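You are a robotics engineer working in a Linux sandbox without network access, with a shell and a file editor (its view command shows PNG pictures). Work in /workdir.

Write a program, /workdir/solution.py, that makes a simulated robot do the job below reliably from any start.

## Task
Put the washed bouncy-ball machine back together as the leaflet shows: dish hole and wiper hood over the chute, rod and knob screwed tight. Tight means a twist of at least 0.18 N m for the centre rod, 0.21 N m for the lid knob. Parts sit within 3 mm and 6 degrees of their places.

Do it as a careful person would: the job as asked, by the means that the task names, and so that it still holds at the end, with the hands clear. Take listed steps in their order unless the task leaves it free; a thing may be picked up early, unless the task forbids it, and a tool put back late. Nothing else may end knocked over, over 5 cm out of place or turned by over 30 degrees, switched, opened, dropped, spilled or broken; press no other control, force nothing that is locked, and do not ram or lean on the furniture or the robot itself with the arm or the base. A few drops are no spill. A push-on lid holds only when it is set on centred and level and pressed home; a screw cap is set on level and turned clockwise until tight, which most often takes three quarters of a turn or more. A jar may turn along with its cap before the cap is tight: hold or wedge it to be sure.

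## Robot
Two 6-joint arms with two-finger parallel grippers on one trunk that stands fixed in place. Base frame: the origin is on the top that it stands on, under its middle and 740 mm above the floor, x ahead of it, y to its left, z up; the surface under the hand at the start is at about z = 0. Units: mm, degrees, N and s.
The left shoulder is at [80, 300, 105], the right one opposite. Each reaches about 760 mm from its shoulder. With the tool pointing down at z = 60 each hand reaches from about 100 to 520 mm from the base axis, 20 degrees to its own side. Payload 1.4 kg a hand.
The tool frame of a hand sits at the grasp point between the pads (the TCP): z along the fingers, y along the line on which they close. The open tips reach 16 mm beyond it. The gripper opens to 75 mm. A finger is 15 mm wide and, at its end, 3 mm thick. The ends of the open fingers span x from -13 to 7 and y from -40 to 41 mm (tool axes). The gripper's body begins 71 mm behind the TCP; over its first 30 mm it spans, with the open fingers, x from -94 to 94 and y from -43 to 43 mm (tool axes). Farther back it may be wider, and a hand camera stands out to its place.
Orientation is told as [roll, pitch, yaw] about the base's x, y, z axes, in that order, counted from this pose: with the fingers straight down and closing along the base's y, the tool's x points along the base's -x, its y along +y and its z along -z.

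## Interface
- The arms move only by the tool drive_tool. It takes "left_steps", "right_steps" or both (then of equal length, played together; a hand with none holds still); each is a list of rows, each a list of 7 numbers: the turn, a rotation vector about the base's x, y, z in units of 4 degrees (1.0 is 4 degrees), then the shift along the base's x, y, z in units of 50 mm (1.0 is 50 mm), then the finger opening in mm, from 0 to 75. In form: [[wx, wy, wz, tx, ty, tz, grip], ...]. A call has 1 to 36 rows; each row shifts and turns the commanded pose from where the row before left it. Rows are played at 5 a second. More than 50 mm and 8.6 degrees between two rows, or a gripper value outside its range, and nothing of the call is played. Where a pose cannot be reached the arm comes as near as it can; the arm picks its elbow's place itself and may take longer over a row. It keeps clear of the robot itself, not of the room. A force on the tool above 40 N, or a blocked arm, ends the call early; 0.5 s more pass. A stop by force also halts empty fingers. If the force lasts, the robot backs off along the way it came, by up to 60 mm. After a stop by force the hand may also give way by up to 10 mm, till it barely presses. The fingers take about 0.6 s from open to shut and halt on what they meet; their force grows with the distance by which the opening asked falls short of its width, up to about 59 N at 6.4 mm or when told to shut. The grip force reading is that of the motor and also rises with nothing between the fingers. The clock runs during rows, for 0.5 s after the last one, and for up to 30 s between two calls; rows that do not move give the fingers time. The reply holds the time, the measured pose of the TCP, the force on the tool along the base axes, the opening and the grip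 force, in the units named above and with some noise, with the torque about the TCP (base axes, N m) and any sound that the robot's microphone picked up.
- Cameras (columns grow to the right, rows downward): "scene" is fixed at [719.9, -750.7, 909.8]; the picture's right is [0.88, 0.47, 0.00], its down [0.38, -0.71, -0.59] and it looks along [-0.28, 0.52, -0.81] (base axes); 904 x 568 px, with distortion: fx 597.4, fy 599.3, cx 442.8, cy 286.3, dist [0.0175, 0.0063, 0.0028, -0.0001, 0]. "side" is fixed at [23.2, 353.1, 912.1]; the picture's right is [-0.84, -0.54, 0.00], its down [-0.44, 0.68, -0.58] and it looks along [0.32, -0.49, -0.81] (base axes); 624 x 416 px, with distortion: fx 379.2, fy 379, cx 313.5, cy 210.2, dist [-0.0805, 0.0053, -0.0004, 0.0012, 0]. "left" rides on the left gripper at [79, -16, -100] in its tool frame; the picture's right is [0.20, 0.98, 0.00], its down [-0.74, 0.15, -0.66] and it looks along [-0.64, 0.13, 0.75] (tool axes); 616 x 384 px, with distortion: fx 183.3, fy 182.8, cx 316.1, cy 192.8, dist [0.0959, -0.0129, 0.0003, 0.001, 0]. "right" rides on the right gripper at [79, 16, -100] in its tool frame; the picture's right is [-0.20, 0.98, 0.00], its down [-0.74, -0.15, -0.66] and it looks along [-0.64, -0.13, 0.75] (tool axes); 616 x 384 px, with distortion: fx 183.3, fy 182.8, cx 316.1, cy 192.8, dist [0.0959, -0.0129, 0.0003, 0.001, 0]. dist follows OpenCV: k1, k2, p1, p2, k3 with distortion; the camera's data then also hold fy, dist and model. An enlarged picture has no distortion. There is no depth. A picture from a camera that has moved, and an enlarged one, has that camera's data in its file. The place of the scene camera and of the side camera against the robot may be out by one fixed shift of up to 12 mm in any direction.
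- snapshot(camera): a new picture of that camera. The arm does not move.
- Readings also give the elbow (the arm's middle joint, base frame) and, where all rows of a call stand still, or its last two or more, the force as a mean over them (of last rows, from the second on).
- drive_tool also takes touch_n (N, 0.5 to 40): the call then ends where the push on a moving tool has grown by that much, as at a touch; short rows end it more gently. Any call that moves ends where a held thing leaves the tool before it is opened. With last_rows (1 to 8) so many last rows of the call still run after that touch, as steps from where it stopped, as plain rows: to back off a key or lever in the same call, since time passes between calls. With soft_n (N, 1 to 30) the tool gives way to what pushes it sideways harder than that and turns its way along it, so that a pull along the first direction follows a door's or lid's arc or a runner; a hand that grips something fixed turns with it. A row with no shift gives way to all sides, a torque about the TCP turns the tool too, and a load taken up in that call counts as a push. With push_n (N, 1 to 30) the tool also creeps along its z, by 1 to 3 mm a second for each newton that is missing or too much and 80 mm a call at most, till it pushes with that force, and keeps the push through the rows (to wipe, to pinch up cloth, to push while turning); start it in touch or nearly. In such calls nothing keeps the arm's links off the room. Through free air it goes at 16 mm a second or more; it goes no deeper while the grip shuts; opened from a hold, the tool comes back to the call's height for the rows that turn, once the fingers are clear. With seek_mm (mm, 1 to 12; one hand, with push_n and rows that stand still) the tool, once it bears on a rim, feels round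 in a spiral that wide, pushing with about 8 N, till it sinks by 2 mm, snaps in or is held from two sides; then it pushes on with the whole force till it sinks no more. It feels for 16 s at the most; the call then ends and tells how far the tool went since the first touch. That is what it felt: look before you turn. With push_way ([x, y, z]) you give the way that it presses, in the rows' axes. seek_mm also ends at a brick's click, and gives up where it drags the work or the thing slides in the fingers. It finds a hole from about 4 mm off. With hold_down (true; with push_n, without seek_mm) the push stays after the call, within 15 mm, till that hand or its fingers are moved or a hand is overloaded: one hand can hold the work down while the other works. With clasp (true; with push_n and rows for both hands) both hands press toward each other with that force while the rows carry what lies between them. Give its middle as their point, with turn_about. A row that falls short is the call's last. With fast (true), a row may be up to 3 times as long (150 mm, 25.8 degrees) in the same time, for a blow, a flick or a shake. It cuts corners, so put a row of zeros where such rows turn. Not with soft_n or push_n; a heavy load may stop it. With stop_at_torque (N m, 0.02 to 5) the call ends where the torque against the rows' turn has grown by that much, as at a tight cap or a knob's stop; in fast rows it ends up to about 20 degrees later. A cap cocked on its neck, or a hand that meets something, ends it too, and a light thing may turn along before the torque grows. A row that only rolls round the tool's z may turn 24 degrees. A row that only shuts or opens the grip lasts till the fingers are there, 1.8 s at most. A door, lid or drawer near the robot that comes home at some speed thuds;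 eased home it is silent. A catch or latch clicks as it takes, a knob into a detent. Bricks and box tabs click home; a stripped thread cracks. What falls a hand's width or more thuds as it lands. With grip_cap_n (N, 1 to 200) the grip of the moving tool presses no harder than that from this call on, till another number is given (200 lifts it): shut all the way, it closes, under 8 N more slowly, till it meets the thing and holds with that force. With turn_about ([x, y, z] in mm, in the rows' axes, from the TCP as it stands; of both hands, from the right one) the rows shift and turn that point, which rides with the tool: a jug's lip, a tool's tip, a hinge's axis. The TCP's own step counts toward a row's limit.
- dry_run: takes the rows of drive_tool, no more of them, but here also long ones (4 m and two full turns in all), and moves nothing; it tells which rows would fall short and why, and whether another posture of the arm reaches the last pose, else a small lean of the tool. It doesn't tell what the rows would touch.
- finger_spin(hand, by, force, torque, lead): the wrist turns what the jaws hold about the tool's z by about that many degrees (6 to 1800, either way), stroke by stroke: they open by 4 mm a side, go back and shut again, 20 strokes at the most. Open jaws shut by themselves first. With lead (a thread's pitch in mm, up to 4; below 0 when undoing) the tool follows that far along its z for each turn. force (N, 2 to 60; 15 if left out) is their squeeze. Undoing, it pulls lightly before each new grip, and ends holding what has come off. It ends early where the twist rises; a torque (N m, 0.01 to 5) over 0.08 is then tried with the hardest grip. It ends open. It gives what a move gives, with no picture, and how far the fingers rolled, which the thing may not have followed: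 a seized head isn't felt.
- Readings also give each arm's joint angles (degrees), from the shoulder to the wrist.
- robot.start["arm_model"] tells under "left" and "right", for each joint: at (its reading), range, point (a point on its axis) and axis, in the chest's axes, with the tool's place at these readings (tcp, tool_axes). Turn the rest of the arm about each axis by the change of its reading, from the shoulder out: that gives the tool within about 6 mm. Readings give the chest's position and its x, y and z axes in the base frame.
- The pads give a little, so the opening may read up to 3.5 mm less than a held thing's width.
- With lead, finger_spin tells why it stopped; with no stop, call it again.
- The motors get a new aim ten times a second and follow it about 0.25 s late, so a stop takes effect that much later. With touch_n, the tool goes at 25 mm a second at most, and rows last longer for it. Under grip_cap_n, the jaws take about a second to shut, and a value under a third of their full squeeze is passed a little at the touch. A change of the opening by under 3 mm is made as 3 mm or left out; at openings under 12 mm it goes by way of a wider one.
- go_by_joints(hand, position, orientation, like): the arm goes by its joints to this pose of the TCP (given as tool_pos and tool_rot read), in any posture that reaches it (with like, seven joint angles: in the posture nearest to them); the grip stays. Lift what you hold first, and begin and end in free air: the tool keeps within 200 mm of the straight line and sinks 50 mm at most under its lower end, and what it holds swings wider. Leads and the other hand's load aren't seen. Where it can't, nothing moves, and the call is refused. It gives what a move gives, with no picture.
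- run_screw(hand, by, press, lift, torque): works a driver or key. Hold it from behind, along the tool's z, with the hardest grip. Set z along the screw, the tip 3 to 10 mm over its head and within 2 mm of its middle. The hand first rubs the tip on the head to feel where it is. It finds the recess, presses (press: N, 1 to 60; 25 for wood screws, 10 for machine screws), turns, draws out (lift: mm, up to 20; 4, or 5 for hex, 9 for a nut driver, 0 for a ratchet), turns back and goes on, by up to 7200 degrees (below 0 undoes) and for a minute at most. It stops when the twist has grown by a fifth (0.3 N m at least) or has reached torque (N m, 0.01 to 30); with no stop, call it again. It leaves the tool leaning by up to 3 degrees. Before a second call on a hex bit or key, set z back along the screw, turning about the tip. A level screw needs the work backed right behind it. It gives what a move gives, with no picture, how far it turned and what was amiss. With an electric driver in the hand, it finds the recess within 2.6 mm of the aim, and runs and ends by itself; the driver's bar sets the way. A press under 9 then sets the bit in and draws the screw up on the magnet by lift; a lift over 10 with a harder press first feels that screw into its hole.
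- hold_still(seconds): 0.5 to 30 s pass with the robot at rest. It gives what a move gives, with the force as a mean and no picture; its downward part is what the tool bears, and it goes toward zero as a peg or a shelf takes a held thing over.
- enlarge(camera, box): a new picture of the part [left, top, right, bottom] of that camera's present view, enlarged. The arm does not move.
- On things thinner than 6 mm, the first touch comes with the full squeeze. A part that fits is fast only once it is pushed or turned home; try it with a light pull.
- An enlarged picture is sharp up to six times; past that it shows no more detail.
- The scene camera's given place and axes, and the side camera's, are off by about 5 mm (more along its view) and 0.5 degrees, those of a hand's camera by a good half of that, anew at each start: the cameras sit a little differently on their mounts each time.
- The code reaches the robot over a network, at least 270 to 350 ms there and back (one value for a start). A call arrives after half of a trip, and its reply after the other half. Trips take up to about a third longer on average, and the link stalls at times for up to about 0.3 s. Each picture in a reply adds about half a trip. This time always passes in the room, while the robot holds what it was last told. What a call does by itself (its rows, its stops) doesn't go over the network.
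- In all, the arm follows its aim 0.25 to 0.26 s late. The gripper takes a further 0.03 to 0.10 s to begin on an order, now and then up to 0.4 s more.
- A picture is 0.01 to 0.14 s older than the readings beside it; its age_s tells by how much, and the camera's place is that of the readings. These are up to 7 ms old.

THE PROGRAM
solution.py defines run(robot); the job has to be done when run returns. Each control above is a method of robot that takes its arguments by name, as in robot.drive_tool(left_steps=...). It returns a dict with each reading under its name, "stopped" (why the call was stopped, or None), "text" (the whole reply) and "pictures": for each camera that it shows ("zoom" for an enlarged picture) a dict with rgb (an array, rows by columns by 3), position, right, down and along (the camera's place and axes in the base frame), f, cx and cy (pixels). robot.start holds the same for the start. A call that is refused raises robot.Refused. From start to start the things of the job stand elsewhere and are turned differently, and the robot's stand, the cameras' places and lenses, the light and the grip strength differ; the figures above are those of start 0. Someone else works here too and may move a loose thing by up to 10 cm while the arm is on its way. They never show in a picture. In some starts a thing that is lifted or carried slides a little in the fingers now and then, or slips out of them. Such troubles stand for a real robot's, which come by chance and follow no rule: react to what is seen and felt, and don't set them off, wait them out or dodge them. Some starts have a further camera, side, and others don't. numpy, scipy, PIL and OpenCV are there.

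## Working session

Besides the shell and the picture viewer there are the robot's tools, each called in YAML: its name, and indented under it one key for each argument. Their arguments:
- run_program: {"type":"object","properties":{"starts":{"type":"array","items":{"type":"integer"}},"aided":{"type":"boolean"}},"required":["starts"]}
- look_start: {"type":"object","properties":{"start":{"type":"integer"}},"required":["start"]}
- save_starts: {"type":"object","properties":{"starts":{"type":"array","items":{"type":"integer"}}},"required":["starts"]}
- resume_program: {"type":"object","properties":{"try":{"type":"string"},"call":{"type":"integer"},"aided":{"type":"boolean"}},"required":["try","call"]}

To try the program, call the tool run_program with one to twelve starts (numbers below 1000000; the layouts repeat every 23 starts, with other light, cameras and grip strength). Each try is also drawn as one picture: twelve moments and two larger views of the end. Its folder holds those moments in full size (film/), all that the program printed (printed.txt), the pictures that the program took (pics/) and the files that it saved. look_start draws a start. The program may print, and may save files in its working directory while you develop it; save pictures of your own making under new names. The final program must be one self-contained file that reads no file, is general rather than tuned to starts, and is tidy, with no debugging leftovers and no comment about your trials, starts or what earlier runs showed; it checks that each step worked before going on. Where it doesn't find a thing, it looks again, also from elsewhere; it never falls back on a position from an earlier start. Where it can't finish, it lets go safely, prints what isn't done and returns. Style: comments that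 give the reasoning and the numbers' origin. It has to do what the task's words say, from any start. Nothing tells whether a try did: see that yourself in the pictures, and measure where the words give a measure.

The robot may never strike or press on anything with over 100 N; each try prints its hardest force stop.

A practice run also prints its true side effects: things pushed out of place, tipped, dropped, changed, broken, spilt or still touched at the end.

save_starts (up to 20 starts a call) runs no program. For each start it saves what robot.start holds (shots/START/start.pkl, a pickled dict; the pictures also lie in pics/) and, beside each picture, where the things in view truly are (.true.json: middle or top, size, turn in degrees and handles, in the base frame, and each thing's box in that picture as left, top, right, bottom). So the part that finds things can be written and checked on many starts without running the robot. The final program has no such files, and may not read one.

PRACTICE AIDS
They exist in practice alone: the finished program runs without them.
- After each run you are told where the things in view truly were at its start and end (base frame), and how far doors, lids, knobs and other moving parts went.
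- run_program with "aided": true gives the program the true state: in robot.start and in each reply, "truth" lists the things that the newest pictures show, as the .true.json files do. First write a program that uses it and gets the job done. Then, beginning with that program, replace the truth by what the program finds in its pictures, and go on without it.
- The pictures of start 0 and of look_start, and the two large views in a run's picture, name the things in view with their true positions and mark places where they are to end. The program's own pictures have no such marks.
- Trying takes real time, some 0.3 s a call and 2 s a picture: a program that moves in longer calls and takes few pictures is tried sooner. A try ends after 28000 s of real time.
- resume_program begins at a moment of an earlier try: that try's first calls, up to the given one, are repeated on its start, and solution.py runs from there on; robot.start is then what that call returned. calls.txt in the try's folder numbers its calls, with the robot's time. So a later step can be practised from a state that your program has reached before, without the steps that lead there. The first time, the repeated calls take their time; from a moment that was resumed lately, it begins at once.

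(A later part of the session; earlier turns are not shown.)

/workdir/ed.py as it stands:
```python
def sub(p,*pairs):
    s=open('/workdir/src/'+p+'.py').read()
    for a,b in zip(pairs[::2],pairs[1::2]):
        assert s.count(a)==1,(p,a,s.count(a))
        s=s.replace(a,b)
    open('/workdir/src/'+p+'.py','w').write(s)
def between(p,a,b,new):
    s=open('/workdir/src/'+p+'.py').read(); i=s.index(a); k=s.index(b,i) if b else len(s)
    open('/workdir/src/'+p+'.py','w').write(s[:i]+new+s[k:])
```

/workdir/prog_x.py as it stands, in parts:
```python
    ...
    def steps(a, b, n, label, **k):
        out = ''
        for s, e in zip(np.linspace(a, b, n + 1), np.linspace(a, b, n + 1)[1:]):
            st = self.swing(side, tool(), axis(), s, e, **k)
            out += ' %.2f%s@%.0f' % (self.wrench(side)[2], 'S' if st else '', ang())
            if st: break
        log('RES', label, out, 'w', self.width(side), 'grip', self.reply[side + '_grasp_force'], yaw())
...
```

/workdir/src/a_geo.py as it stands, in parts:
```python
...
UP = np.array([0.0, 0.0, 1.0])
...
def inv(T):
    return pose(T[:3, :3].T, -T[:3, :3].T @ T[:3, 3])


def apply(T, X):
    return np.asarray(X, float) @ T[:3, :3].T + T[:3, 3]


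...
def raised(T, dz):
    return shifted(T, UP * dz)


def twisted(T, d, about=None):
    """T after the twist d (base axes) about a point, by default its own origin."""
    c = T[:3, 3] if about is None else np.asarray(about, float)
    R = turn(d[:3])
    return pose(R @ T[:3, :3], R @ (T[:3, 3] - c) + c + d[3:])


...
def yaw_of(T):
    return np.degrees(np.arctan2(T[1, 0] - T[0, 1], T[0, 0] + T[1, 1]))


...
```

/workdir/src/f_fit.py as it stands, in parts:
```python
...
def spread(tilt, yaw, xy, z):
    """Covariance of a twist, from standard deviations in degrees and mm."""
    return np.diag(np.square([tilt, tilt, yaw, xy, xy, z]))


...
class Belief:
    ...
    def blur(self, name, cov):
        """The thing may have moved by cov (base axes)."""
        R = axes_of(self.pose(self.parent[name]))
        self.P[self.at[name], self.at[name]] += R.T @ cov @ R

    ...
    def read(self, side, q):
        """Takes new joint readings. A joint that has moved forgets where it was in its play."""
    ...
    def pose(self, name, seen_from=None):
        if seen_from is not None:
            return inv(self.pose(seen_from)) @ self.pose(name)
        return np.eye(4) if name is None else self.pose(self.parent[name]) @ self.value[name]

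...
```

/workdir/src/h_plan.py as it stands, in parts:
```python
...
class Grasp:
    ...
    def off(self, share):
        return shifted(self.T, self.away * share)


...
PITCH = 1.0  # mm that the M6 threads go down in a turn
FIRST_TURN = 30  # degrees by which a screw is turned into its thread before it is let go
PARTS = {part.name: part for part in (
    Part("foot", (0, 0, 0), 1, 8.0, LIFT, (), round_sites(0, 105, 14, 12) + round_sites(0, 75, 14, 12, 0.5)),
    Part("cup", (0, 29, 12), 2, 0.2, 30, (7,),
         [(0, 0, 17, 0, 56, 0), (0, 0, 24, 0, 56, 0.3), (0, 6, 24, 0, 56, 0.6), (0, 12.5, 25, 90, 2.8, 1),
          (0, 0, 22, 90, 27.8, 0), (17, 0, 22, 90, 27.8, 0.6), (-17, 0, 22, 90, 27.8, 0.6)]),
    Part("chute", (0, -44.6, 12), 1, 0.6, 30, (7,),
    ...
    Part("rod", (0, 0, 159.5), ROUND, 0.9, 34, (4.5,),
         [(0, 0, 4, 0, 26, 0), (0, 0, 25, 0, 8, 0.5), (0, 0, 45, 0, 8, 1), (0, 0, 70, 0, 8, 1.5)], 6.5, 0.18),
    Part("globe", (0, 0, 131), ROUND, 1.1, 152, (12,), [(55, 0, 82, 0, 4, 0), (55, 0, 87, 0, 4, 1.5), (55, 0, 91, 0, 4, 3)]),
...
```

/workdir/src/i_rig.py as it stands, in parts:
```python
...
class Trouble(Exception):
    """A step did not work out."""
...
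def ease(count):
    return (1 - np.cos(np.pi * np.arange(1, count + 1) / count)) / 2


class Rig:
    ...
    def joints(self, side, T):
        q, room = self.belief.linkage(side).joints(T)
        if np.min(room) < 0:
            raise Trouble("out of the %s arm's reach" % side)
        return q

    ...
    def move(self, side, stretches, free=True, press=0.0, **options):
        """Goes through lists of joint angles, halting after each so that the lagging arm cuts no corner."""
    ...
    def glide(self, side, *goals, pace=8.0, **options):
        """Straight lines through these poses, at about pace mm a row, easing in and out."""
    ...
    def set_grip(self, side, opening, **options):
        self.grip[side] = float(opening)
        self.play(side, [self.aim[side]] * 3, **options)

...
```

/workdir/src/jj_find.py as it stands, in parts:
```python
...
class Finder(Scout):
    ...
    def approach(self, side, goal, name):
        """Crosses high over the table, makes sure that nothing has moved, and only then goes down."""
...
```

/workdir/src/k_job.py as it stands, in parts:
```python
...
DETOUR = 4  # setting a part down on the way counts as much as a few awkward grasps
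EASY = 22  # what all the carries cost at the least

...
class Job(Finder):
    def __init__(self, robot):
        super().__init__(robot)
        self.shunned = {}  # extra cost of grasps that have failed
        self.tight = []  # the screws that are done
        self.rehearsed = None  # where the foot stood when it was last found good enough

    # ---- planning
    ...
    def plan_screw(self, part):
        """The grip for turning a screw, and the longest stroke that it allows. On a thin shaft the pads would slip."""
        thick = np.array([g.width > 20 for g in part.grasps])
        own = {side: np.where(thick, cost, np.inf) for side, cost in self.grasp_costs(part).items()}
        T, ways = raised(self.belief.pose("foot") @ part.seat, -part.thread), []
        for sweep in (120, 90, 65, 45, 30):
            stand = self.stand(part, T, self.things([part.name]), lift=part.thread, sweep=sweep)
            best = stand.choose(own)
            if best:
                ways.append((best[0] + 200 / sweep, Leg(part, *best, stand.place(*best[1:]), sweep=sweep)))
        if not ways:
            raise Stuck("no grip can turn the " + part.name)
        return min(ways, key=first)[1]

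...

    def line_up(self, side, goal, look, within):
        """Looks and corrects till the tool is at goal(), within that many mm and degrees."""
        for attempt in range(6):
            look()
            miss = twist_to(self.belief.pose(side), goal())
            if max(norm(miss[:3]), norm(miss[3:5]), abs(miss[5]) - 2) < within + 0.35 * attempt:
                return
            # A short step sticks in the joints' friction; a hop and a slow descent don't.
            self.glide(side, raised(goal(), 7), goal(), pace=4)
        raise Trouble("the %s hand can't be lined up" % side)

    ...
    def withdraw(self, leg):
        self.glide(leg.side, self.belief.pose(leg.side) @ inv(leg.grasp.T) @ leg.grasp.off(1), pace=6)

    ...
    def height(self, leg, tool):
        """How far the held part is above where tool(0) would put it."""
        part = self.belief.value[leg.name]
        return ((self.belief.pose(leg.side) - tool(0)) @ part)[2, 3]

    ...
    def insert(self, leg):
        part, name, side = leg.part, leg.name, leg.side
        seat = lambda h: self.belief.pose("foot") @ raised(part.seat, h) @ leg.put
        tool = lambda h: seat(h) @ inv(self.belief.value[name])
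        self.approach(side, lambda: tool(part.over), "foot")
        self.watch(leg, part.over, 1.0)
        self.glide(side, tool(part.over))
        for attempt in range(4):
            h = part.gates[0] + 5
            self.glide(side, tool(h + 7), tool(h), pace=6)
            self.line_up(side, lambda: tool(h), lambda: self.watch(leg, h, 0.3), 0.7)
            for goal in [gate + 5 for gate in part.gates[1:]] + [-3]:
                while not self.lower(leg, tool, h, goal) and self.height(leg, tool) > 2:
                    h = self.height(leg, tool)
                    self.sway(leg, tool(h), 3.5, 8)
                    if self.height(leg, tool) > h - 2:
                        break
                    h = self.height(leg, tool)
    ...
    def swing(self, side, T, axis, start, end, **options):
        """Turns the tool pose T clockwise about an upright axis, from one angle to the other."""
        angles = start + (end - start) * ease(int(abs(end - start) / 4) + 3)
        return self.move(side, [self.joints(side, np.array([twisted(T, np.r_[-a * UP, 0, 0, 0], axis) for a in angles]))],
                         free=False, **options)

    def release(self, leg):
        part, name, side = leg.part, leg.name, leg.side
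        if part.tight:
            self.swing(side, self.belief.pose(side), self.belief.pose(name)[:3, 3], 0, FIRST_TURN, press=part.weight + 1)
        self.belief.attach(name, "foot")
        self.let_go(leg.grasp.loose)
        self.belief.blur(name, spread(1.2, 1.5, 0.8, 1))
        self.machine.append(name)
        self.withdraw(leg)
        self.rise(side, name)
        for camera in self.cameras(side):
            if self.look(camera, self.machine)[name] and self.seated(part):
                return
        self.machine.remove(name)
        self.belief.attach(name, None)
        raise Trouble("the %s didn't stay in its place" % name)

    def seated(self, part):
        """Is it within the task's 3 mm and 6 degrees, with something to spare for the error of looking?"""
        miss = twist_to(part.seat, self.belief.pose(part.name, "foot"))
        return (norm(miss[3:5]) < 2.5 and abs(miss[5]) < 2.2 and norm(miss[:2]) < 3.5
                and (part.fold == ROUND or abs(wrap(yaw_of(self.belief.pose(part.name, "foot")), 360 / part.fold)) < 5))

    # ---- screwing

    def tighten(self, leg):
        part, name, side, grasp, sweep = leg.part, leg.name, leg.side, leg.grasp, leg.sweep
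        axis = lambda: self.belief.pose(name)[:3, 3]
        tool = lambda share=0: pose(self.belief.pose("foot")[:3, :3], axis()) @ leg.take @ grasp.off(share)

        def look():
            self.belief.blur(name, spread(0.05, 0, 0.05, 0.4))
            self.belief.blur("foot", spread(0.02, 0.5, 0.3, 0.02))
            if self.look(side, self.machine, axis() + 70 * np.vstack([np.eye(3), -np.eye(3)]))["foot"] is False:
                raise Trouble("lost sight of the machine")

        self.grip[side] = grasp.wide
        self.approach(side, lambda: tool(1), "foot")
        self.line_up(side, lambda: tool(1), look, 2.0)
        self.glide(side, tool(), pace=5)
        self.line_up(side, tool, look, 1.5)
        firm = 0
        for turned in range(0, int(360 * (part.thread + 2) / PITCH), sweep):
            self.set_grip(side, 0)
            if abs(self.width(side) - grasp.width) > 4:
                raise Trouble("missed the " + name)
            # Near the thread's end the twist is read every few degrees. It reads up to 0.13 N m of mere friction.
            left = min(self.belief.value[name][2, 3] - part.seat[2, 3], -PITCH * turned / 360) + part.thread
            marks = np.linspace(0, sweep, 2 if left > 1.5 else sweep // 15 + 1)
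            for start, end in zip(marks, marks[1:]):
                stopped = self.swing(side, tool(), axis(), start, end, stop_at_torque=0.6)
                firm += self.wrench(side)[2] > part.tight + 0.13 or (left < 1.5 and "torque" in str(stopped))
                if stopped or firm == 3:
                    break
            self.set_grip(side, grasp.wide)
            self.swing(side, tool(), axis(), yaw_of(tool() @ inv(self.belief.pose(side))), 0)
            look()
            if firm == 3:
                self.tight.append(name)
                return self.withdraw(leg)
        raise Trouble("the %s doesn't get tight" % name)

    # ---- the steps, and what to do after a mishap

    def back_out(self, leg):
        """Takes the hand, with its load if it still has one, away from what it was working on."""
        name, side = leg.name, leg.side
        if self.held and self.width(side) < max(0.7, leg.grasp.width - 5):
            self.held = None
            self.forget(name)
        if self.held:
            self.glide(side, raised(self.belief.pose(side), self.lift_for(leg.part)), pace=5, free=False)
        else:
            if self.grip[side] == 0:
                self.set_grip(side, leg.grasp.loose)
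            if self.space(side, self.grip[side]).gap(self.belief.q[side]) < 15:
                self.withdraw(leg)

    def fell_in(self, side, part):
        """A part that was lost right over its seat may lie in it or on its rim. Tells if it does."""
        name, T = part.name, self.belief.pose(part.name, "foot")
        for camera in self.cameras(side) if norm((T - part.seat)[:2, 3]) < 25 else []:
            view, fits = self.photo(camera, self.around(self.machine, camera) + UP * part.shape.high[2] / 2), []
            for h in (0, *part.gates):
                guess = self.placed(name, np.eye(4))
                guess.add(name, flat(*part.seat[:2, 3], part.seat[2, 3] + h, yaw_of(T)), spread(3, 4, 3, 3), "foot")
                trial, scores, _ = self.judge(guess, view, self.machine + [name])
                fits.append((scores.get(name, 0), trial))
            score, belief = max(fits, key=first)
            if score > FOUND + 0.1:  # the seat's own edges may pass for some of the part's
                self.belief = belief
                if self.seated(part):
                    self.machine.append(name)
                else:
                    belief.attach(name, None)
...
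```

```bash
cd /workdir; cat prog_x.py; cat dbg.py; cat prog_full.py; cat st.py; cat mk.py; cat ed.py; cat plantest.py
```

```text
def run(robot):
    job = load_state(robot, '/workdir/runs/023_start74/state_0859.pkl'); self = job
    SAVE['pics'] = True
    part = PARTS['knob']; leg = job.plan_screw(part); name, side, grasp = 'knob', leg.side, leg.grasp
    print(side, grasp.lean, leg.sweep)
    off = [0, 0]
    axis = lambda: self.belief.pose(name)[:3, 3]
    tool = lambda share=0: raised(pose(self.belief.pose("foot")[:3, :3], axis()) @ leg.take @ grasp.off(share) @ pose(p=(0, 0, off[0])), off[1])
    def look():
        self.belief.blur("foot", spread(0.02, 0.5, 0.3, 0.02))
        self.look(side, self.machine, axis() + 70 * np.vstack([np.eye(3), -np.eye(3)]))
    def yaw():
        self.photo(side); t = self.robot.truth; return t['knob']['yaw'], t['rod']['yaw'], t['foot']['yaw']
    ang = lambda: -yaw_of(self.belief.pose(side) @ inv(tool()))
    def home(a=0):
        self.set_grip(side, grasp.wide)
        at = lambda b, h: raised(twisted(tool(), np.r_[-b * UP, 0, 0, 0], axis()), h)
        s = ang()
        self.move(side, [self.joints(side, np.array([at(s + (a - s) * t, 7 * min(1, 3 * t)) for t in ease(int(abs(s - a) / 4) + 3)])), self.joints(side, np.array([at(a, 7 * (1 - t)) for t in ease(5)]))])
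        look()
        miss = twist_to(self.belief.pose(side), at(a, 0))
        if norm(miss[3:]) > 1.5:
            self.glide(side, at(a, 7), at(a, 0), pace=4); miss = twist_to(self.belief.pose(side), at(a, 0))
        log('RES   miss', miss[3:])
    def steps(a, b, n, label, **k):
        out = ''
        for s, e in zip(np.linspace(a, b, n + 1), np.linspace(a, b, n + 1)[1:]):
            st = self.swing(side, tool(), axis(), s, e, **k)
            out += ' %.2f%s@%.0f' % (self.wrench(side)[2], 'S' if st else '', ang())
            if st: break
        log('RES', label, out, 'w', self.width(side), 'grip', self.reply[side + '_grasp_force'], yaw())
    try:
        self.grip[side] = grasp.wide
        self.approach(side, lambda: tool(1), 'foot')
        self.line_up(side, lambda: tool(1), look, 2.0)
        self.glide(side, tool(), pace=5); home()
        for th in (0.1, 0.15, 0.2):
            steps(0, 60, 1, 'air %.2f' % th, stop_at_torque=th); home()
        steps(0, 90, 6, 'air'); home()
        for th in (0.2, 0.25, 0.3, 0.35, 0.4, 0.5):
            self.set_grip(side, 0); steps(0, 60, 1, 'tight %.2f' % th, stop_at_torque=th); home()
        for o in ((0, 0), (7, 4), (12, 7), (0, 4), (-3, -2)):
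            off[:] = o; home(); self.set_grip(side, 0); steps(0, 90, 6, 'grip %s' % (o,))
            log('RES   hold', [self.robot.hold_still(seconds=1)[side + '_wrist_torque'][2] for _ in range(3)])
        off[:] = 0, 0
        for k in range(3):
            home(90); self.set_grip(side, 0); steps(90, 0, 6, 'undo')
        for k in range(5):
            home(0); self.set_grip(side, 0)
            for a in range(0, 90, 30): steps(a, a + 30, 2, 'redo')
        home(0); self.withdraw(leg)
    except Exception: log(traceback.format_exc())
# ---- debugging wrapper (never part of the final program)
import pickle, time, traceback, os
np.set_printoptions(precision=2, suppress=True, linewidth=200)
LOG = open('log.txt', 'w')
def log(*a):
    print(*a, file=LOG, flush=True)
class Spy:
    def __init__(self, robot, n=0):
        self._r, self.n, self.truth, self.start, self.t = robot, n, {}, robot.start, 0
        self.Refused = robot.Refused
        self._note(robot.start)
    def _note(self, r):
        for t in r.get('truth', []): self.truth[NAMES.get(t['name'], t['name'])] = dict(t, n=self.n)
        self.t = r.get('t', self.t)
    def __getattr__(self, k):
        f = getattr(self._r, k)
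        def g(**kw):
            r = f(**kw); self.n += 1; self._note(r)
            if k != 'enlarge':
                s = 'left' if 'left_steps' in kw or kw.get('hand') == 'left' else 'right'
                log('  #%d t%.0f %s %s n%d %s' % (self.n, self.t, k[:4], s[0], len(kw.get(s + '_steps', ())), {a: b for a, b in kw.items() if 'steps' not in a} or ''),
                    r.get(s + '_tool_pos'), 'F', r.get(s + '_force'), 'M', r.get(s + '_wrist_torque'), 'w', r.get(s + '_width'), r.get('stopped') or '', r.get('sound') or '')
                extra = [l for l in r['text'].split('\n') if l.strip() and not l.startswith(('left_', 'right_', 'chest', 't:', 'truth')) and 'joints allow' not in l and 'every row is in' not in l]
                if extra: log('     TEXT', ' | '.join(extra)[:400])
            return r
        return g
def true_err(job, n, old=False):
    t = job.robot.truth.get(n)
    if t is None or (t['n'] != job.robot.n and not old) or n not in SHAPES: return ''
    T = job.belief.pose(n); c = apply(T, SHAPES[n].middle)
    return 'err%s yaw%.1f tilt%.1f/%.1f' % (np.round(c - t['centre'], 1), wrap(yaw_of(T) - t['yaw'], 360 / PARTS[n].fold if n in PARTS else 360), tilt_of(T), t.get('tilt', 0))
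def true_seat(job, n):
    t, f = job.robot.truth.get(n), job.robot.truth.get('foot')
    if t is None or f is None: return ''
    F = truth_pose(f); S = F @ raised(PARTS[n].seat, -PARTS[n].thread * (n in job.machine))
    d = F[:3, :3].T @ (np.array(t['centre']) - apply(S, SHAPES[n].middle))
    return 'TRUE %s yaw %.0f tilt %.0f (#%d)' % (np.round(d, 1), wrap(t['yaw'] - f['yaw'], 360 / PARTS[n].fold), t.get('tilt', 0), t['n'])
SAVE = dict(pics=True, views=False)
_see = Scout.see
_fitted = Belief.fitted
LAST = {}
def fitted(self, views, names):
    trial, sights = _fitted(self, views, names)
    LAST.update({s.thing: (s.match, len(s.pts)) for s in sights}); return trial, sights
Belief.fitted = fitted
def see(self, v, names, *a, **k):
    before = self.belief.copy(); t0 = time.process_time(); LAST.clear()
    if SAVE['views']:
        os.makedirs('v', exist_ok=True)
        b = before.copy(); b.shapes = {n: (None if n in SHAPES else s) for n, s in b.shapes.items()}
        open('v/%04d.pkl' % self.robot.n, 'wb').write(dumb((b, [dict(vars(v), smooth=None, fields={})], names, self.robot.truth)))
    out = _see(self, v, names, *a, **k)
    wide = k.get('keep') is False
    rel = true_seat(self, self.held.name) if self.held and 'foot' in names and not wide else ''
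    if rel:
        d = twist_to(self.held.part.seat @ self.held.put, self.belief.pose(self.held.name, 'foot')); rel += ' BELIEF %s' % np.round(d[[3, 4, 5, 2, 0, 1]], 1)
    log(' see #%d %s %.1fs' % (self.robot.n, v.camera[:-4], time.process_time() - t0),
        '; '.join('%s%s %.2f/%d%s' % (n[:4], {True: '', False: '!!', None: '?'}[s], *LAST.get(n, (0, 0)), ' ' + true_err(self, n) if i < 1 and not rel and not wide else '') for i, (n, s) in enumerate(out.items()) if (not wide and (i == 0 or s is not None)) or s is False or (s and LAST[n][0] < .5)), rel)
    if SAVE['pics']:
        os.makedirs('o', exist_ok=True)
        im = np.clip(v.rgb[..., ::-1] * 1.0, 0, 255).astype(np.uint8)
        for b, col in ((before, (0, 0, 255)), (self.belief, (0, 255, 255))):
            for n in names:
                pts, _ = b.outline(v, n, 200)
                for u in v.project(apply(b.pose(n), pts))[0]:
                    cv2.circle(im, (int(u[0] * 16), int(u[1] * 16)), 9, col, -1, cv2.LINE_AA, 4)
        cv2.imwrite('o/%04d.jpg' % self.robot.n, im, [1, 85])
    return out
Scout.see = see
def traced(name):
    f = getattr(Job, name)
    def g(self, *a, **k):
        log('>> %s #%d' % (name, self.robot.n), *[getattr(x, 'name', None) or (x if isinstance(x, str) else '') for x in a])
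        try: r = f(self, *a, **k)
        except Trouble as e:
            if not getattr(e, 'told', 0): log('!! TROUBLE in %s: %r' % (name, e)); e.told = 1
            raise
        if r is not None: log('<< %s' % name, r)
        if name in ('insert', 'release', 'tighten'): log('  ', a[0].name, true_seat(self, a[0].name))
        return r
    setattr(Job, name, g)
for _n in ('pick', 'insert', 'release', 'put_down', 'tighten', 'survey', 'find', 'fell_in', 'sway', 'approach', 'recover', 'next_leg', 'clear_off'):
    if hasattr(Job, _n): traced(_n)
_play = Rig.play
def play(self, side, aims, **k):
    r = _play(self, side, aims, **k)
    if not r and SAVE.get('lag'): log('       lag', np.round(twist_to(self.aim[side], tool_of(side, self.reply)), 1))
    return r
Rig.play = play
def save_state(job, tag):
    keep = {k: v for k, v in vars(job).items() if k != 'robot'}
    if job.held: keep['held'] = copy.copy(job.held); keep['held'].part = None
    b = keep['belief'] = job.belief.copy()
    b.shapes = {n: (None if n in SHAPES else s) for n, s in b.shapes.items()}
    pickle.dump((job.robot.n, job.robot.truth, dumb(keep)), open('state_%s.pkl' % tag, 'wb'))
    log('== state %s at call %d' % (tag, job.robot.n))
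class _P(pickle.Pickler):
    def reducer_override(self, o):
        if type(o).__name__ in ('Belief', 'Shape', 'Hull', 'Lathe', 'Leg', 'Grasp', 'View'): return (dict, ({'__cls': type(o).__name__, **vars(o)},))
        return NotImplemented
def dumb(o):
    import io
    f = io.BytesIO(); _P(f).dump(o); return f.getvalue()
def undumb(o):
    if isinstance(o, dict):
        d = {k: undumb(v) for k, v in o.items()}
        if '__cls' in d:
            x = object.__new__(globals()[d.pop('__cls')]); x.__dict__.update(d); return x
        return d
    if isinstance(o, list): return [undumb(v) for v in o]
    if isinstance(o, tuple): return tuple(undumb(v) for v in o)
    return o
def load_state(robot, path):
    n, truth, keep = pickle.load(open(path, 'rb'))
    job = object.__new__(Job); job.__dict__.update(undumb(pickle.loads(keep)))
    job.belief.shapes = {n: SHAPES.get(n, s) for n, s in job.belief.shapes.items()}
    if job.held: job.held.part = PARTS[job.held.name]
    if robot is not None:
        job.robot = Spy(robot, n); job.robot.truth = {**truth, **job.robot.truth}
    return job

LAGS = []
_note_lag = Rig.note_lag
def note_lag(self, side):
    held = self.held.name if self.holds(side) else None
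    LAGS.append((self.robot.n, side, self.aim[side], self.belief.q[side], held, held and self.belief.value[held], self.wrench(side), self.lag[side]))
    pickle.dump(LAGS, open('lags.pkl', 'wb'))
    return _note_lag(self, side)
Rig.note_lag = note_lag
START = int(os.getcwd().split('start')[-1]) if 'start' in os.getcwd() else -1
_spot = Finder.spot
def spot(self, camera, names):
    t0 = time.process_time(); n0 = self.robot.n
    missing = _spot(self, camera, names)
    log('>> spot #%d-%d %s %.0fs' % (n0, self.robot.n, camera, time.process_time() - t0), 'missing', [m[:4] for m in missing],
        '| found', '; '.join(n[:4] + ' ' + (true_err(self, n, True)) for n in names if n not in missing))
    return missing
Finder.spot = spot
_next = Job.next_leg
def next_leg(self):
    save_state(self, '%04d' % self.robot.n); t0 = time.process_time()
    leg = _next(self)
    if leg: log('== LEG #%d' % self.robot.n, leg.name, leg.side, 'g', leg.g, 'lean', leg.grasp.lean, 'low', leg.grasp.low, 'w', leg.grasp.width, 'cost %.1f' % leg.cost,
        'sweep %d' % leg.sweep if leg.sweep else 'seat' if leg.spot is None else np.r_[leg.spot[:2, 3], yaw_of(leg.spot)].round(), '%.0fs' % (time.process_time() - t0))
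    return leg
Job.next_leg = next_leg
_survey = Job.survey
def survey(self):
    _survey(self)
    log('== SURVEY', '; '.join(n[:4] + ' ' + true_err(self, n, True) for n in self.loose() if n in SHAPES))
Job.survey = survey
_run = run
def run(robot):
    SAVE['views'] = START >= 0
    try: _run(Spy(robot))
    except Exception:
        log(traceback.format_exc()); print('ERR', traceback.format_exc().split('\n')[-2][-100:])
exec(open('replay.py').read()); exec(_s[_s.index('def load_state'):_s.index('LAGS = []')])
_p=open('pt.py').read(); exec(_p[_p.index('def desc'):_p.index('def show')])
np.set_printoptions(precision=1,suppress=True,linewidth=200)
def state(run,k=-1):
    fs=sorted(glob.glob('runs/%s/state_*.pkl'%run)); f=fs[k] if k<20 else 'runs/%s/state_%04d.pkl'%(run,k)
    j=load_state(None,f); j.truth=pickle.load(open(f,'rb'))[1]
    for s in SIDES: j.belief.shapes[s]=make_fingers(40)
    return j
def top(j,path='view/a.png',extra=()):
    im=np.full((900,1500,3),255,np.uint8); px=lambda X:np.int32(np.c_[750-X[:,1],750-X[:,0]])
    def draw(sh,T,col,lab=''):
        X=apply(T,sh.corners); cv2.polylines(im,[cv2.convexHull(px(X))],True,col,1)
        if lab: cv2.putText(im,lab,tuple(px(T[None,:3,3])[0]),0,.4,col)
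    for n,(sh,T,p) in {**FIXTURES,**j.things()}.items(): draw(sh,T,(0,0,0),n[:4])
    F=j.belief.pose('foot'); cv2.line(im,*map(tuple,px(apply(F,np.array([[0,0,0],[0,-85,0.]])))),(0,0,255),2)
    draw(j.table if hasattr(j.table,'corners') else Shape([j.table]),np.eye(4),(0,160,0))
    for T in extra: draw(SHAPES['foot'],T,(255,120,0))
    cv2.imwrite(path,im); return im
import sys,dev
src=dev.load(*'abcdefghijklmnop')
if len(sys.argv)>1: src+=open('/workdir/truthinit.py').read()+open('/workdir/dbg.py').read()+open(sys.argv[1]).read()
compile(src,'solution.py','exec')
open('/workdir/solution.py','w').write(src)
print(len(src.split('\n')),'lines')
def sub(p,*pairs):
    s=open('/workdir/src/'+p+'.py').read()
    for a,b in zip(pairs[::2],pairs[1::2]):
        assert s.count(a)==1,(p,a,s.count(a))
        s=s.replace(a,b)
    open('/workdir/src/'+p+'.py','w').write(s)
def between(p,a,b,new):
    s=open('/workdir/src/'+p+'.py').read(); i=s.index(a); k=s.index(b,i) if b else len(s)
    open('/workdir/src/'+p+'.py','w').write(s[:i]+new+s[k:])
exec(open('pt.py').read())
for S in eval(os.environ.get('S','range(23)')):
    j=job_at(S); line='%2d'%S; t=time.time()
    if set(PARTS)-set(j.belief.at): print(S,'missing'); continue
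    if not os.environ.get('NOFOOT'):
        leg=j.plan_foot()
        if leg:
            d=twist_to(j.belief.pose('foot'),leg.spot); line+=' FOOT %s%d by %.0f/%.0f to %s'%(leg.side[0],leg.grasp.lean,norm(d[3:]),d[2],np.r_[leg.spot[:2,3],yaw_of(leg.spot)].round()); j.belief.value['foot']=leg.spot
    tot=0
    for n,p in list(PARTS.items())[1:]:
        line+=' %s:'%n[:2]
        for k in range(3):
            try: leg=j.plan(p)
            except Trouble:
                th=j.things([n]); c=lambda s:min(v.min() for v in s.costs().values())
                line+='--(%.0f,%.0f)'%(c(j.stand(p,j.belief.pose(n),th)),c(j.seat_stand(p,j.belief.pose('foot'),th))); break
            line+='%s%d'%(leg.side[0],leg.grasp.lean)+('/%.0f'%leg.cost if leg.cost>4.5 else ''); tot+=leg.cost*(k==0)
            if leg.spot is None: break
            j.belief.value[n]=leg.spot; line+='>'
        j.belief.add(n,raised(p.seat,-p.thread),spread(1,1,1,1),'foot'); j.machine.append(n)
        if p.tight:
            try: sw,leg=j.plan_screw(p); line+='[%d]'%sw
            except Trouble: line+='[--]'
    print(line,'=%.0f'%tot,'%.0fs'%(time.time()-t),flush=True)
```

```bash
cd /workdir; cat tlog.py; grep -n "RES" runs/024*/log.txt | head -70; ls runs | tail -15
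```

```text
import sys,re,pickle,glob
def show(run,name,tail=26):
    L=open('runs/%s/log.txt'%run).read().split('\n')
    i=max(k for k,l in enumerate(L) if l.startswith('>> tighten') and name in l)
    j=next((k for k in range(i+1,len(L)) if L[k].startswith('== ')),len(L))
    out=[];cur=''
    for l in L[i:j]:
        m=re.match(r'  #(\d+) t\d+ driv (\w) n(\d+) (\{.*\})? .*M \[(.*?), (.*?), (.*?)\] w (\S+) (.*)',l)
        if m and m[4] and 'stop_at' in m[4]: cur+=' %.2f%s'%(float(m[7]),'S' if m[9].strip() else '')
        m=re.match(r' see #(\d+)',l)
        if m and cur:
            t=pickle.load(open('runs/%s/v/%04d.pkl'%(run,int(m[1])),'rb'))[3]
            f=t['foot']['yaw']; w=lambda a:(a+180)%360-180
            out.append('#%s%s | z %.0f yaw %.0f rod %.0f wip %.0f lid %.0f foot %.0f'%(m[1],cur,t[name]['foot_top_z'][0],w(t[name]['yaw']-f),w(t['rod']['yaw']-f),w(t['wiper']['yaw']-f),w(t['lid']['yaw']-f),f)); cur=''
    print(run,name,L[i-1][:100],len(out),'strokes'); print('\n'.join('   '+o for o in out[-tail:]))
for a in sys.argv[3:]: show(a,sys.argv[1],int(sys.argv[2]))
13:RES   miss [-0.48  0.22  1.28]
15:RES air 0.10  0.03@59 w 49.0 grip 0.1 (177.0, -145.0, -180.0)
20:RES   miss [0.23 0.18 0.05]
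22:RES air 0.15  0.05@59 w 49.0 grip 0.0 (177.0, -145.0, -180.0)
27:RES   miss [-0.74  1.07 -2.03]
29:RES air 0.20  0.02@59 w 49.0 grip 0.1 (177.0, -145.0, -180.0)
34:RES   miss [-0.82  1.01 -0.12]
41:RES air  0.10@15 0.04@30 -0.02@45 0.04@60 0.01@75 0.02@90 w 49.0 grip 0.0 (177.0, -145.0, -180.0)
45:RES   miss [0.8  0.65 0.73]
48:RES tight 0.20  0.23@58 w 30.8 grip 55.3 (176.0, -145.0, -180.0)
52:RES   miss [0.52 0.74 0.04]
55:RES tight 0.25  0.30@58 w 31.2 grip 55.8 (175.0, -145.0, -180.0)
59:RES   miss [-0.25  0.39  0.01]
63:RES tight 0.30  -0.12S@1 w 30.8 grip 55.3 (175.0, -145.0, -180.0)
68:RES   miss [-1.24  0.29  0.65]
72:RES tight 0.35  -0.11S@4 w 30.8 grip 56.3 (175.0, -145.0, -180.0)
76:RES   miss [-0.56 -0.08 -0.47]
80:RES tight 0.40  -0.14S@5 w 30.8 grip 54.9 (175.0, -145.0, -180.0)
84:RES   miss [-1.03  0.18  0.94]
88:RES tight 0.50  0.05S@5 w 30.8 grip 56.2 (175.0, -145.0, -180.0)
93:RES   miss [ 0.53 -0.2   0.27]
98:RES   miss [0.47 0.04 0.77]
106:RES grip (0, 0)  0.24@13 0.33@28 0.40@43 0.30@58 0.27@73 0.26@89 w 31.2 grip 55.7 (173.0, -145.0, -180.0)
110:RES   hold [0.26, 0.09, 0.05]
114:RES   miss [-1.29  0.39 -0.14]
122:RES grip (7, 4)  0.34@12 0.31@28 0.44@43 0.56@58 0.71@74 0.21@90 w 28.9 grip 55.9 (154.0, -154.0, 171.0)
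126:RES   hold [0.37, 0.36, 0.34]
131:RES   miss [ 0.01 -0.3  -2.62]
137:RES grip (12, 7)  0.33@13 0.55@27 0.00S@43 w 0.0 grip 42.7 (153.0, -154.0, 171.0)
141:RES   hold [0.07, 0.04, 0.03]
146:RES   miss [-0.24  0.31  1.57]
154:RES grip (0, 4)  0.18@13 0.49@27 0.34@43 0.36@58 0.34@73 0.27@88 w 30.8 grip 55.8 (151.0, -154.0, 171.0)
158:RES   hold [0.27, 0.27, 0.21]
162:RES   miss [-0.05  0.29  1.2 ]
170:RES grip (-3, -2)  0.29@13 0.38@28 0.38@42 0.35@58 0.36@73 0.30@88 w 30.8 grip 55.9 (150.0, -154.0, 171.0)
174:RES   hold [0.25, 0.27, 0.26]
179:RES   miss [-0.71 -0.23  0.58]
187:RES undo  -0.24@77 -0.12@62 -0.37@47 -0.18@32 -0.24@17 -0.18@1 w 31.2 grip 55.7 (154.0, -154.0, 171.0)
192:RES   miss [ 0.78  0.79 -0.36]
200:RES undo  -0.21@78 -0.23@63 -0.35@48 -0.36@33 -0.23@17 -0.20@2 w 30.8 grip 55.0 (-162.0, -154.0, 171.0)
205:RES   miss [-0.18  0.64 -0.83]
213:RES undo  -0.13@77 -0.28@62 -0.17@47 -0.17@32 -0.16@17 -0.12@1 w 31.2 grip 56.1 (-75.0, -154.0, 171.0)
218:RES   miss [-0.4   0.53  0.28]
222:RES redo  0.10@13 0.18@29 w 31.2 grip 55.4 (-102.0, -154.0, 171.0)
225:RES redo  0.18@43 0.12@58 w 30.8 grip 54.1 (-124.0, -154.0, 171.0)
228:RES redo  0.19@73 0.31@89 w 30.8 grip 54.4 (-151.0, -154.0, 171.0)
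233:RES   miss [ 0.13  0.74 -0.14]
237:RES redo  0.27@13 0.40@27 w 30.8 grip 56.3 (-177.0, -154.0, 171.0)
240:RES redo  0.30@43 0.28@58 w 30.8 grip 55.2 (180.0, -154.0, 171.0)
243:RES redo  0.26@73 0.26@88 w 30.8 grip 56.1 (179.0, -154.0, 171.0)
247:RES   miss [-0.55  0.48 -0.38]
251:RES redo  0.30@12 0.30@28 w 30.8 grip 56.2 (178.0, -154.0, 171.0)
254:RES redo  0.25@43 0.25@58 w 30.8 grip 56.1 (177.0, -154.0, 171.0)
257:RES redo  0.24@73 0.18@88 w 30.8 grip 56.7 (176.0, -154.0, 171.0)
262:RES   miss [-0.86  0.29  0.3 ]
266:RES redo  0.29@13 0.27@28 w 30.8 grip 56.2 (176.0, -155.0, 171.0)
269:RES redo  0.30@43 0.19@58 w 30.8 grip 55.8 (175.0, -155.0, 171.0)
272:RES redo  0.23@73 0.12@89 w 30.8 grip 56.2 (174.0, -155.0, 171.0)
277:RES   miss [ 0.34 -0.35 -0.8 ]
281:RES redo  0.33@12 0.26@28 w 30.8 grip 55.8 (174.0, -155.0, 171.0)
284:RES redo  0.38@43 0.22@58 w 30.8 grip 56.5 (173.0, -155.0, 171.0)
287:RES redo  0.24@73 0.33@89 w 30.8 grip 56.1 (172.0, -155.0, 171.0)
291:RES   miss [ 1.08  0.07 -0.95]
022_start44
022_start45
023_start69
023_start70
023_start71
023_start72
023_start73
023_start74
023_start76
023_start78
023_start82
023_start83
023_start85
023_start87
024_start74
```

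```bash
cd /workdir; ls runs/023_start74 | grep -v state; cat runs/023_start74/printed.txt | head -20; cat turns.py; python3 turns.py 023; python3 tlog.py rod 8 023_start74 023_start69 023_start72
```

```text
calls.txt
film
film.png
lags.pkl
log.txt
o
pics
printed.txt
solution.py
v
The machine is together, with rod and knob tight.
import sys,re,pickle,glob,numpy as np
for d in sorted(glob.glob('runs/%s_*'%sys.argv[1])):
    L=open(d+'/log.txt').read().split('\n'); line=d[-7:]
    marks={}
    for l in L:
        m=re.match(r'>> (release|tighten|pick) #(\d+) (rod|knob|globe)',l)
        if m: marks[m[1],m[3]]=int(m[2])
    if ('tighten','knob') not in marks: continue
    S=[(int(f[-8:-4]),pickle.load(open(f,'rb'))[3]) for f in sorted(glob.glob(d+'/v/*.pkl')) if int(f[-8:-4])>=marks['release','rod']]
    def total(name,a,b):
        y=np.array([t[name]['yaw'] for n,t in S if a<=n<=b]); return -((np.diff(y)+300)%360-300).sum()
    r=marks['release','rod']; g=marks['pick','globe']; k=marks['release','knob']
    a,b=total('rod',r,g),total('rod',g,9999)
    print(line,'rod %d + %d = %d'%(a,b,a+b),'knob %d (on rod %d)'%(total('knob',k,9999),total('knob',k,9999)-total('rod',k,9999)),'z0',[t['rod']['foot_top_z'][0] for n,t in S if n>=r][0],'end',S[-1][1]['rod']['foot_top_z'],S[-1][1]['knob']['foot_top_z'],'wiper',(S[-1][1]['wiper']['yaw']-S[-1][1]['foot']['yaw']+180)%360-180)
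start69 rod 2289 + 0 = 2289 knob 1519 (on rod 1519) z0 159.0 end [154.0, 269.0] [256.0, 275.0] wiper -3.0
start71 rod 2317 + 0 = 2317 knob 1468 (on rod 1468) z0 159.0 end [153.0, 269.0] [256.0, 275.0] wiper -3.0
start72 rod 1878 + 505 = 2383 knob 1839 (on rod 1334) z0 159.0 end [153.0, 268.0] [256.0, 275.0] wiper -6.0
start73 rod 2516 + -66 = 2450 knob 1247 (on rod 1284) z0 159.0 end [153.0, 268.0] [256.0, 275.0] wiper -6.0
start74 rod 2364 + 0 = 2364 knob 1444 (on rod 1444) z0 159.0 end [153.0, 269.0] [256.0, 275.0] wiper -4.0
start76 rod 1830 + 551 = 2381 knob 1886 (on rod 1334) z0 159.0 end [153.0, 268.0] [256.0, 275.0] wiper -6.0
start78 rod 2362 + 1 = 2363 knob 1442 (on rod 1442) z0 159.0 end [153.0, 269.0] [256.0, 275.0] wiper -5.0
start83 rod 2364 + 1 = 2365 knob 1429 (on rod 1428) z0 159.0 end [153.0, 269.0] [256.0, 275.0] wiper -5.0
start85 rod 2365 + 1 = 2366 knob 1441 (on rod 1440) z0 159.0 end [153.0, 269.0] [256.0, 275.0] wiper -4.0
start87 rod 2166 + 1 = 2167 knob 1596 (on rod 1595) z0 159.0 end [154.0, 269.0] [256.0, 275.0] wiper -1.0
023_start74 rod   #409 t924 driv r n22  [179.4, -474.8, 397.2] F [0.9, 0.8, -0.8] M [0.02, -0.02, -0.07] w 15.2   21 strokes
   #492 0.07 | z 155 yaw -31 rod -31 wip 0 lid -158 foot -179
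   #497 0.04 | z 154 yaw -150 rod -150 wip 0 lid -158 foot -179
   #509 0.08 0.04 0.05 0.06 0.05 0.09 0.05 0.05 | z 154 yaw 89 rod 89 wip 0 lid -158 foot -179
   #521 0.03 0.12 0.08 0.04 0.05 0.04 0.09 0.06 | z 154 yaw -30 rod -30 wip 0 lid -158 foot -179
   #533 -0.03 0.09 0.14 0.07 0.04 0.07 0.02 0.08 | z 153 yaw -148 rod -148 wip -2 lid -158 foot -179
   #545 0.08 0.03 0.06 0.06 0.05 0.10 0.07 0.06 | z 153 yaw 91 rod 91 wip -6 lid -158 foot -179
   #557 -0.03 0.05 0.08 0.33 0.29 0.51 0.30 0.27 | z 153 yaw 34 rod 34 wip -6 lid -158 foot -179
   #564 0.17 0.22 0.38 | z 153 yaw 34 rod 34 wip -6 lid -158 foot -179
023_start69 rod == LEG #519 rod right g 3 lean 52 low 4 w 26 cost 2.9 sweep 90 0s 26 strokes
   #622 -0.01 | z 155 yaw -178 rod -178 wip -1 lid 57 foot -118
   #627 0.02 | z 154 yaw 93 rod 93 wip -1 lid 57 foot -118
   #637 0.06 0.11 0.07 0.04 0.03 0.04 | z 154 yaw 4 rod 4 wip -1 lid 57 foot -118
   #647 0.00 0.05 0.01 0.04 0.08 0.02 | z 154 yaw -84 rod -84 wip -5 lid 57 foot -118
   #657 0.04 0.08 0.10 0.06 0.08 0.04 | z 154 yaw -172 rod -172 wip -4 lid 57 foot -118
   #667 0.09 0.12 0.08 0.01 0.04 0.02 | z 153 yaw 98 rod 98 wip -5 lid 57 foot -118
   #677 0.09 0.07 0.09 0.09 0.00 0.02 | z 153 yaw 9 rod 9 wip -6 lid 57 foot -118
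   #685 0.30 0.61 0.67 0.44 | z 153 yaw -15 rod -15 wip -5 lid 58 foot -119
023_start72 rod   #496 t1238 driv l n23  [181.3, 471.3, 396.6] F [-1.0, 1.5, -0.9] M [0.0, 0.01, 0.02] w 15.2   16 strokes
   #549 0.04 | z 156 yaw -147 rod -147 wip 3 lid 108 foot 90
   #554 0.28 | z 156 yaw 93 rod 93 wip 1 lid 108 foot 90
   #559 0.37 | z 156 yaw -29 rod -29 wip 5 lid 108 foot 90
   #564 0.19 | z 155 yaw -150 rod -150 wip 1 lid 108 foot 90
   #569 0.30 | z 155 yaw 89 rod 89 wip 4 lid 108 foot 90
   #574 0.26 | z 155 yaw -29 rod -29 wip 0 lid 108 foot 90
   #579 0.09 | z 154 yaw -154 rod -154 wip 1 lid 108 foot 90
   #586 0.11 0.42 0.91 | z 154 yaw 168 rod 168 wip 5 lid 108 foot 90
```

```bash
cd /workdir; cat > /tmp/t.py <<'EOF'
exec(open('ed.py').read())
between('k_job','    # ---- screwing','    # ---- the steps, and what','''    # ---- screwing

    def stroke(self, side, T, axis, sweep, step, idle=0.0):
        """Turns clockwise from T in steps. The twist (N m) after each, less what the joints' friction reads."""
        marks, width, twists = np.linspace(0, sweep, -(-sweep // step) + 1), self.width(side), []
        for start, end in zip(marks, marks[1:]):
            # From about 0.7 N m on, the whole machine would turn on the table.
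            stopped = self.swing(side, T, axis, start, end, stop_at_torque=0.6)
            wrench = self.wrench(side)
            twists.append(wrench[2] + np.cross(T[:3, 3] - axis, wrench[3:])[2] / 1000 - idle)
            # Pads that slide round a tight screw walk off it by and by.
            if stopped or self.width(side) < width - 1.2 or sum(np.array(twists) > 0.1) >= 4:
                break
        return twists

    def swing_back(self, side, T, axis):
        """Takes the open hand back round the axis to T, by a hop, since it would sag on a level way."""
        angle = yaw_of(self.belief.pose(side) @ inv(T))
        way = [twisted(T, np.r_[UP * angle * (1 - t), UP * HOP * min(1, 3 * t)], axis) for t in ease(int(abs(angle) / 4) + 3)]
        down = [raised(T, HOP * (1 - t)) for t in ease(5)]
        if self.move(side, [self.joints(side, np.array(poses)) for poses in (way, down)]):
            raise Trouble("the %s hand was stopped beside the screw" % side)

    def tighten(self, leg):
        """Turns a screw down with the hardest grip, till it stands and the pads slide round it."""
        part, name, side, grasp, sweep = leg.part, leg.name, leg.side, leg.grasp, leg.sweep
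        left = lambda: max(self.belief.value[name][2, 3] - part.seat[2, 3] + part.thread, 0)
        axis = lambda: apply(self.belief.pose("foot"), [*self.belief.value[name][:2, 3], part.seat[2, 3] - part.thread + left()])
        tool = lambda share=0: pose(self.belief.pose("foot")[:3, :3], axis()) @ leg.take @ grasp.off(share)

        def look():
            self.belief.blur(name, spread(0.05, 0, 0.05, 0.4))
            self.belief.blur("foot", spread(0.02, 0.5, 0.3, 0.02))
            if self.look(side, self.machine, axis() + 70 * np.vstack([np.eye(3), -np.eye(3)]))["foot"] is False:
                raise Trouble("lost sight of the machine")

        self.grip[side] = grasp.wide
        self.approach(side, lambda: tool(1), "foot")
        self.line_up(side, lambda: tool(1), look, 2.0)
        self.glide(side, tool(), pace=5)
        self.line_up(side, tool, look, 1.5, slack=0)
        idle, twists = np.mean(self.stroke(side, tool(), axis(), sweep, 15)), []
        for _ in range(0, int(360 * (part.thread / PITCH + 5)), min(sweep, 60)):
            self.swing_back(side, tool(), axis())
            self.line_up(side, tool, look, 1.5, slack=0)
            self.set_grip(side, 0)
            if abs(self.width(side) - grasp.width) > 4:
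                raise Trouble("missed the " + name)
            # In the thread's last turn the twist is read more often.
            last = self.turned[name] > 360 * (part.thread / PITCH - 1) or left() < 0.5
            twists += self.stroke(side, tool(), axis(), sweep, 15 if last else 60, idle)
            self.turned[name] += yaw_of(tool() @ inv(self.belief.pose(side)))
            self.set_grip(side, grasp.wide)
            # The readings scatter, and at rest they fall short of the twist in the move; a free run reads 0.04.
            recent = np.sort(twists[-16:])
            if (self.turned[name] > 360 * (part.thread / PITCH + 0.5) and len(recent) == 16
                    and recent[3] > 0.6 * part.tight and recent[-3] > part.tight):
                print("The %s holds a twist of %.2f N m." % (name, recent[-3]))
                self.tight.append(name)
                self.swing_back(side, tool(), axis())
                return self.withdraw(leg)
        raise Trouble("the %s doesn't get tight" % name)

''')
sub('k_job','''    def line_up(self, side, goal, look, within):
        """Looks and corrects till the tool is at goal(), within that many mm and degrees."""''','''    def line_up(self, side, goal, look, within, slack=2):
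        """Looks and corrects till the tool is at goal(), within that many mm and degrees, and slack more in height."""''',
'abs(miss[5]) - 2) < within','abs(miss[5]) - slack) < within',
'''            # A short step sticks in the joints' friction; a hop and a slow descent don't.
            self.glide(side, raised(goal(), 7), goal(), pace=4)''','''            self.glide(side, raised(goal(), HOP), goal(), pace=4)''',
'tool(h + 7), tool(h), pace=6','tool(h + HOP), tool(h), pace=6',
'''EASY = 22 ''','''HOP = 7  # mm; a short step sticks in the joints' friction, but a hop and a slow descent don't
EASY = 22 ''',
'lift=part.thread, sweep=sweep','lift=part.thread + HOP, sweep=sweep',
'''        self.tight = []  # the screws that are done
''','''        self.tight = []  # the screws that are done
        self.turned = {}  # degrees by which the hand has turned each screw
''',
'''            self.swing(side, self.belief.pose(side), self.belief.pose(name)[:3, 3], 0, FIRST_TURN, press=part.weight + 1)
''','''            self.swing(side, self.belief.pose(side), self.belief.pose(name)[:3, 3], 0, FIRST_TURN, press=part.weight + 1)
            self.turned[name] = FIRST_TURN
''',
'self.turned = {}  # degrees','self.turned = {name: 0.0 for name, part in PARTS.items() if part.tight}  # degrees')
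sub('d_parts' if 0 else 'h_plan','[(0, 0, 4, 0, 26, 0), (0, 0, 25','[(0, 0, 5, 0, 26, 0), (0, 0, 25')
EOF
python3 - < /tmp/t.py; cat pt.py | head -60; cat src/e_view.py | head -5; grep -n "def " src/f_fit.py
```

```text
import dev,pickle,json,glob,time,os
exec(dev.load(*'abcdefghijklmnop')); exec(open('truthinit.py').read())
np.set_printoptions(precision=1,suppress=True,linewidth=200)
class R: pass
def job_at(S,name=None):
    r=R(); r.start=pickle.load(open(f'shots/{S}/start.pkl','rb'))
    tr={t['name']:t for f in glob.glob(f'shots/{S}/pics/*.true.json') for t in json.load(open(f))['things']}
    j=Job(r); init_truth(j,tr.values())
    for n,p in list(PARTS.items())[1:]:
        if n==name or name is None: break
        j.belief.add(n,p.seat,spread(1,1,1,1),'foot'); j.machine.append(n)
    return j
def desc(g): return '(%.0f,%.0f,z%g b%.0f l%d)'%(*(g.T[:2,3]+9*g.T[:2,2]),g.low,np.degrees(np.arctan2(g.T[1,1],g.T[0,1])),g.lean)
def why(j,st,side,g,k):
    sp=st.space(side,getattr(st.part.grasps[g],st.opening)); q=st.q[side][g,k]; full=sp.things; out={}
    sp.things={}; out['self/table']=sp.gap(q).min()
    for n in full:
        sp.things={n:full[n]}; d=sp.gap(q).min()
        if d<out['self/table']: out[n]=d
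    sp.things=full
    return {n:round(d) for n,d in out.items() if d<=2}
def show(S,name,which='both'):
    j=job_at(S,name); p=PARTS[name]; th=j.things([name]); print('==',S,name,j.belief.pose(name)[:2,3],round(yaw_of(j.belief.pose(name))),'foot',j.belief.pose('foot')[:2,3],round(yaw_of(j.belief.pose('foot'))),'spots',len(j.free_spots(p,th)))
    for lab,st in (('here',j.stand(p,j.belief.pose(name),th)),('seat',j.seat_stand(p,j.belief.pose('foot'),th))):
        if which not in('both',lab): continue
        ok=[(round(c,1),s[0]+desc(p.grasps[g])) for s,cs in st.costs().items() for g,c in enumerate(cs) if np.isfinite(c)]
        print(lab,len(ok),*[o[1] for o in sorted(ok)[:9]])
        if not ok:
            bad=[(s[0]+desc(p.grasps[g]),why(j,st,s,g,k)) for s in SIDES for g,k in zip(*np.nonzero(np.isfinite(st.bound[s])))]
            for b in sorted(bad,key=lambda b:-min(b[1].values()))[:5]: print('    ',*b)


# ---------------------------------------------------------------- pictures

class View:
5:def spread(tilt, yaw, xy, z):
10:def lever(d):
17:def axes_of(T):
24:    def __init__(self, view, thing):
28:    def search(self, belief, reach):
37:    def rows(self, belief, width):
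60:    def __init__(self, thing, other, T, cov=None, weight=None):
64:    def rows(self, belief, width):
78:    def __init__(self):
89:    def copy(self):
94:    def add(self, name, value, cov, parent=None):
104:    def blur(self, name, cov):
109:    def attach(self, name, parent):
115:    def read(self, side, q):
126:    def refresh(self):
130:    def linkage(self, side):
134:    def pose(self, name, seen_from=None):
139:    def jac(self, name, other=None):
154:    def cov(self, name, other=None):
158:    def step(self, prior, facts, width=0.0):
176:    def learn(self, *facts):
179:    def outline(self, view, name, most=500):
187:    def lines(self, view, group):
193:    def in_view(self, view, group):
203:    def catch(self, view, group):
229:    def fitted(self, views, names):
```

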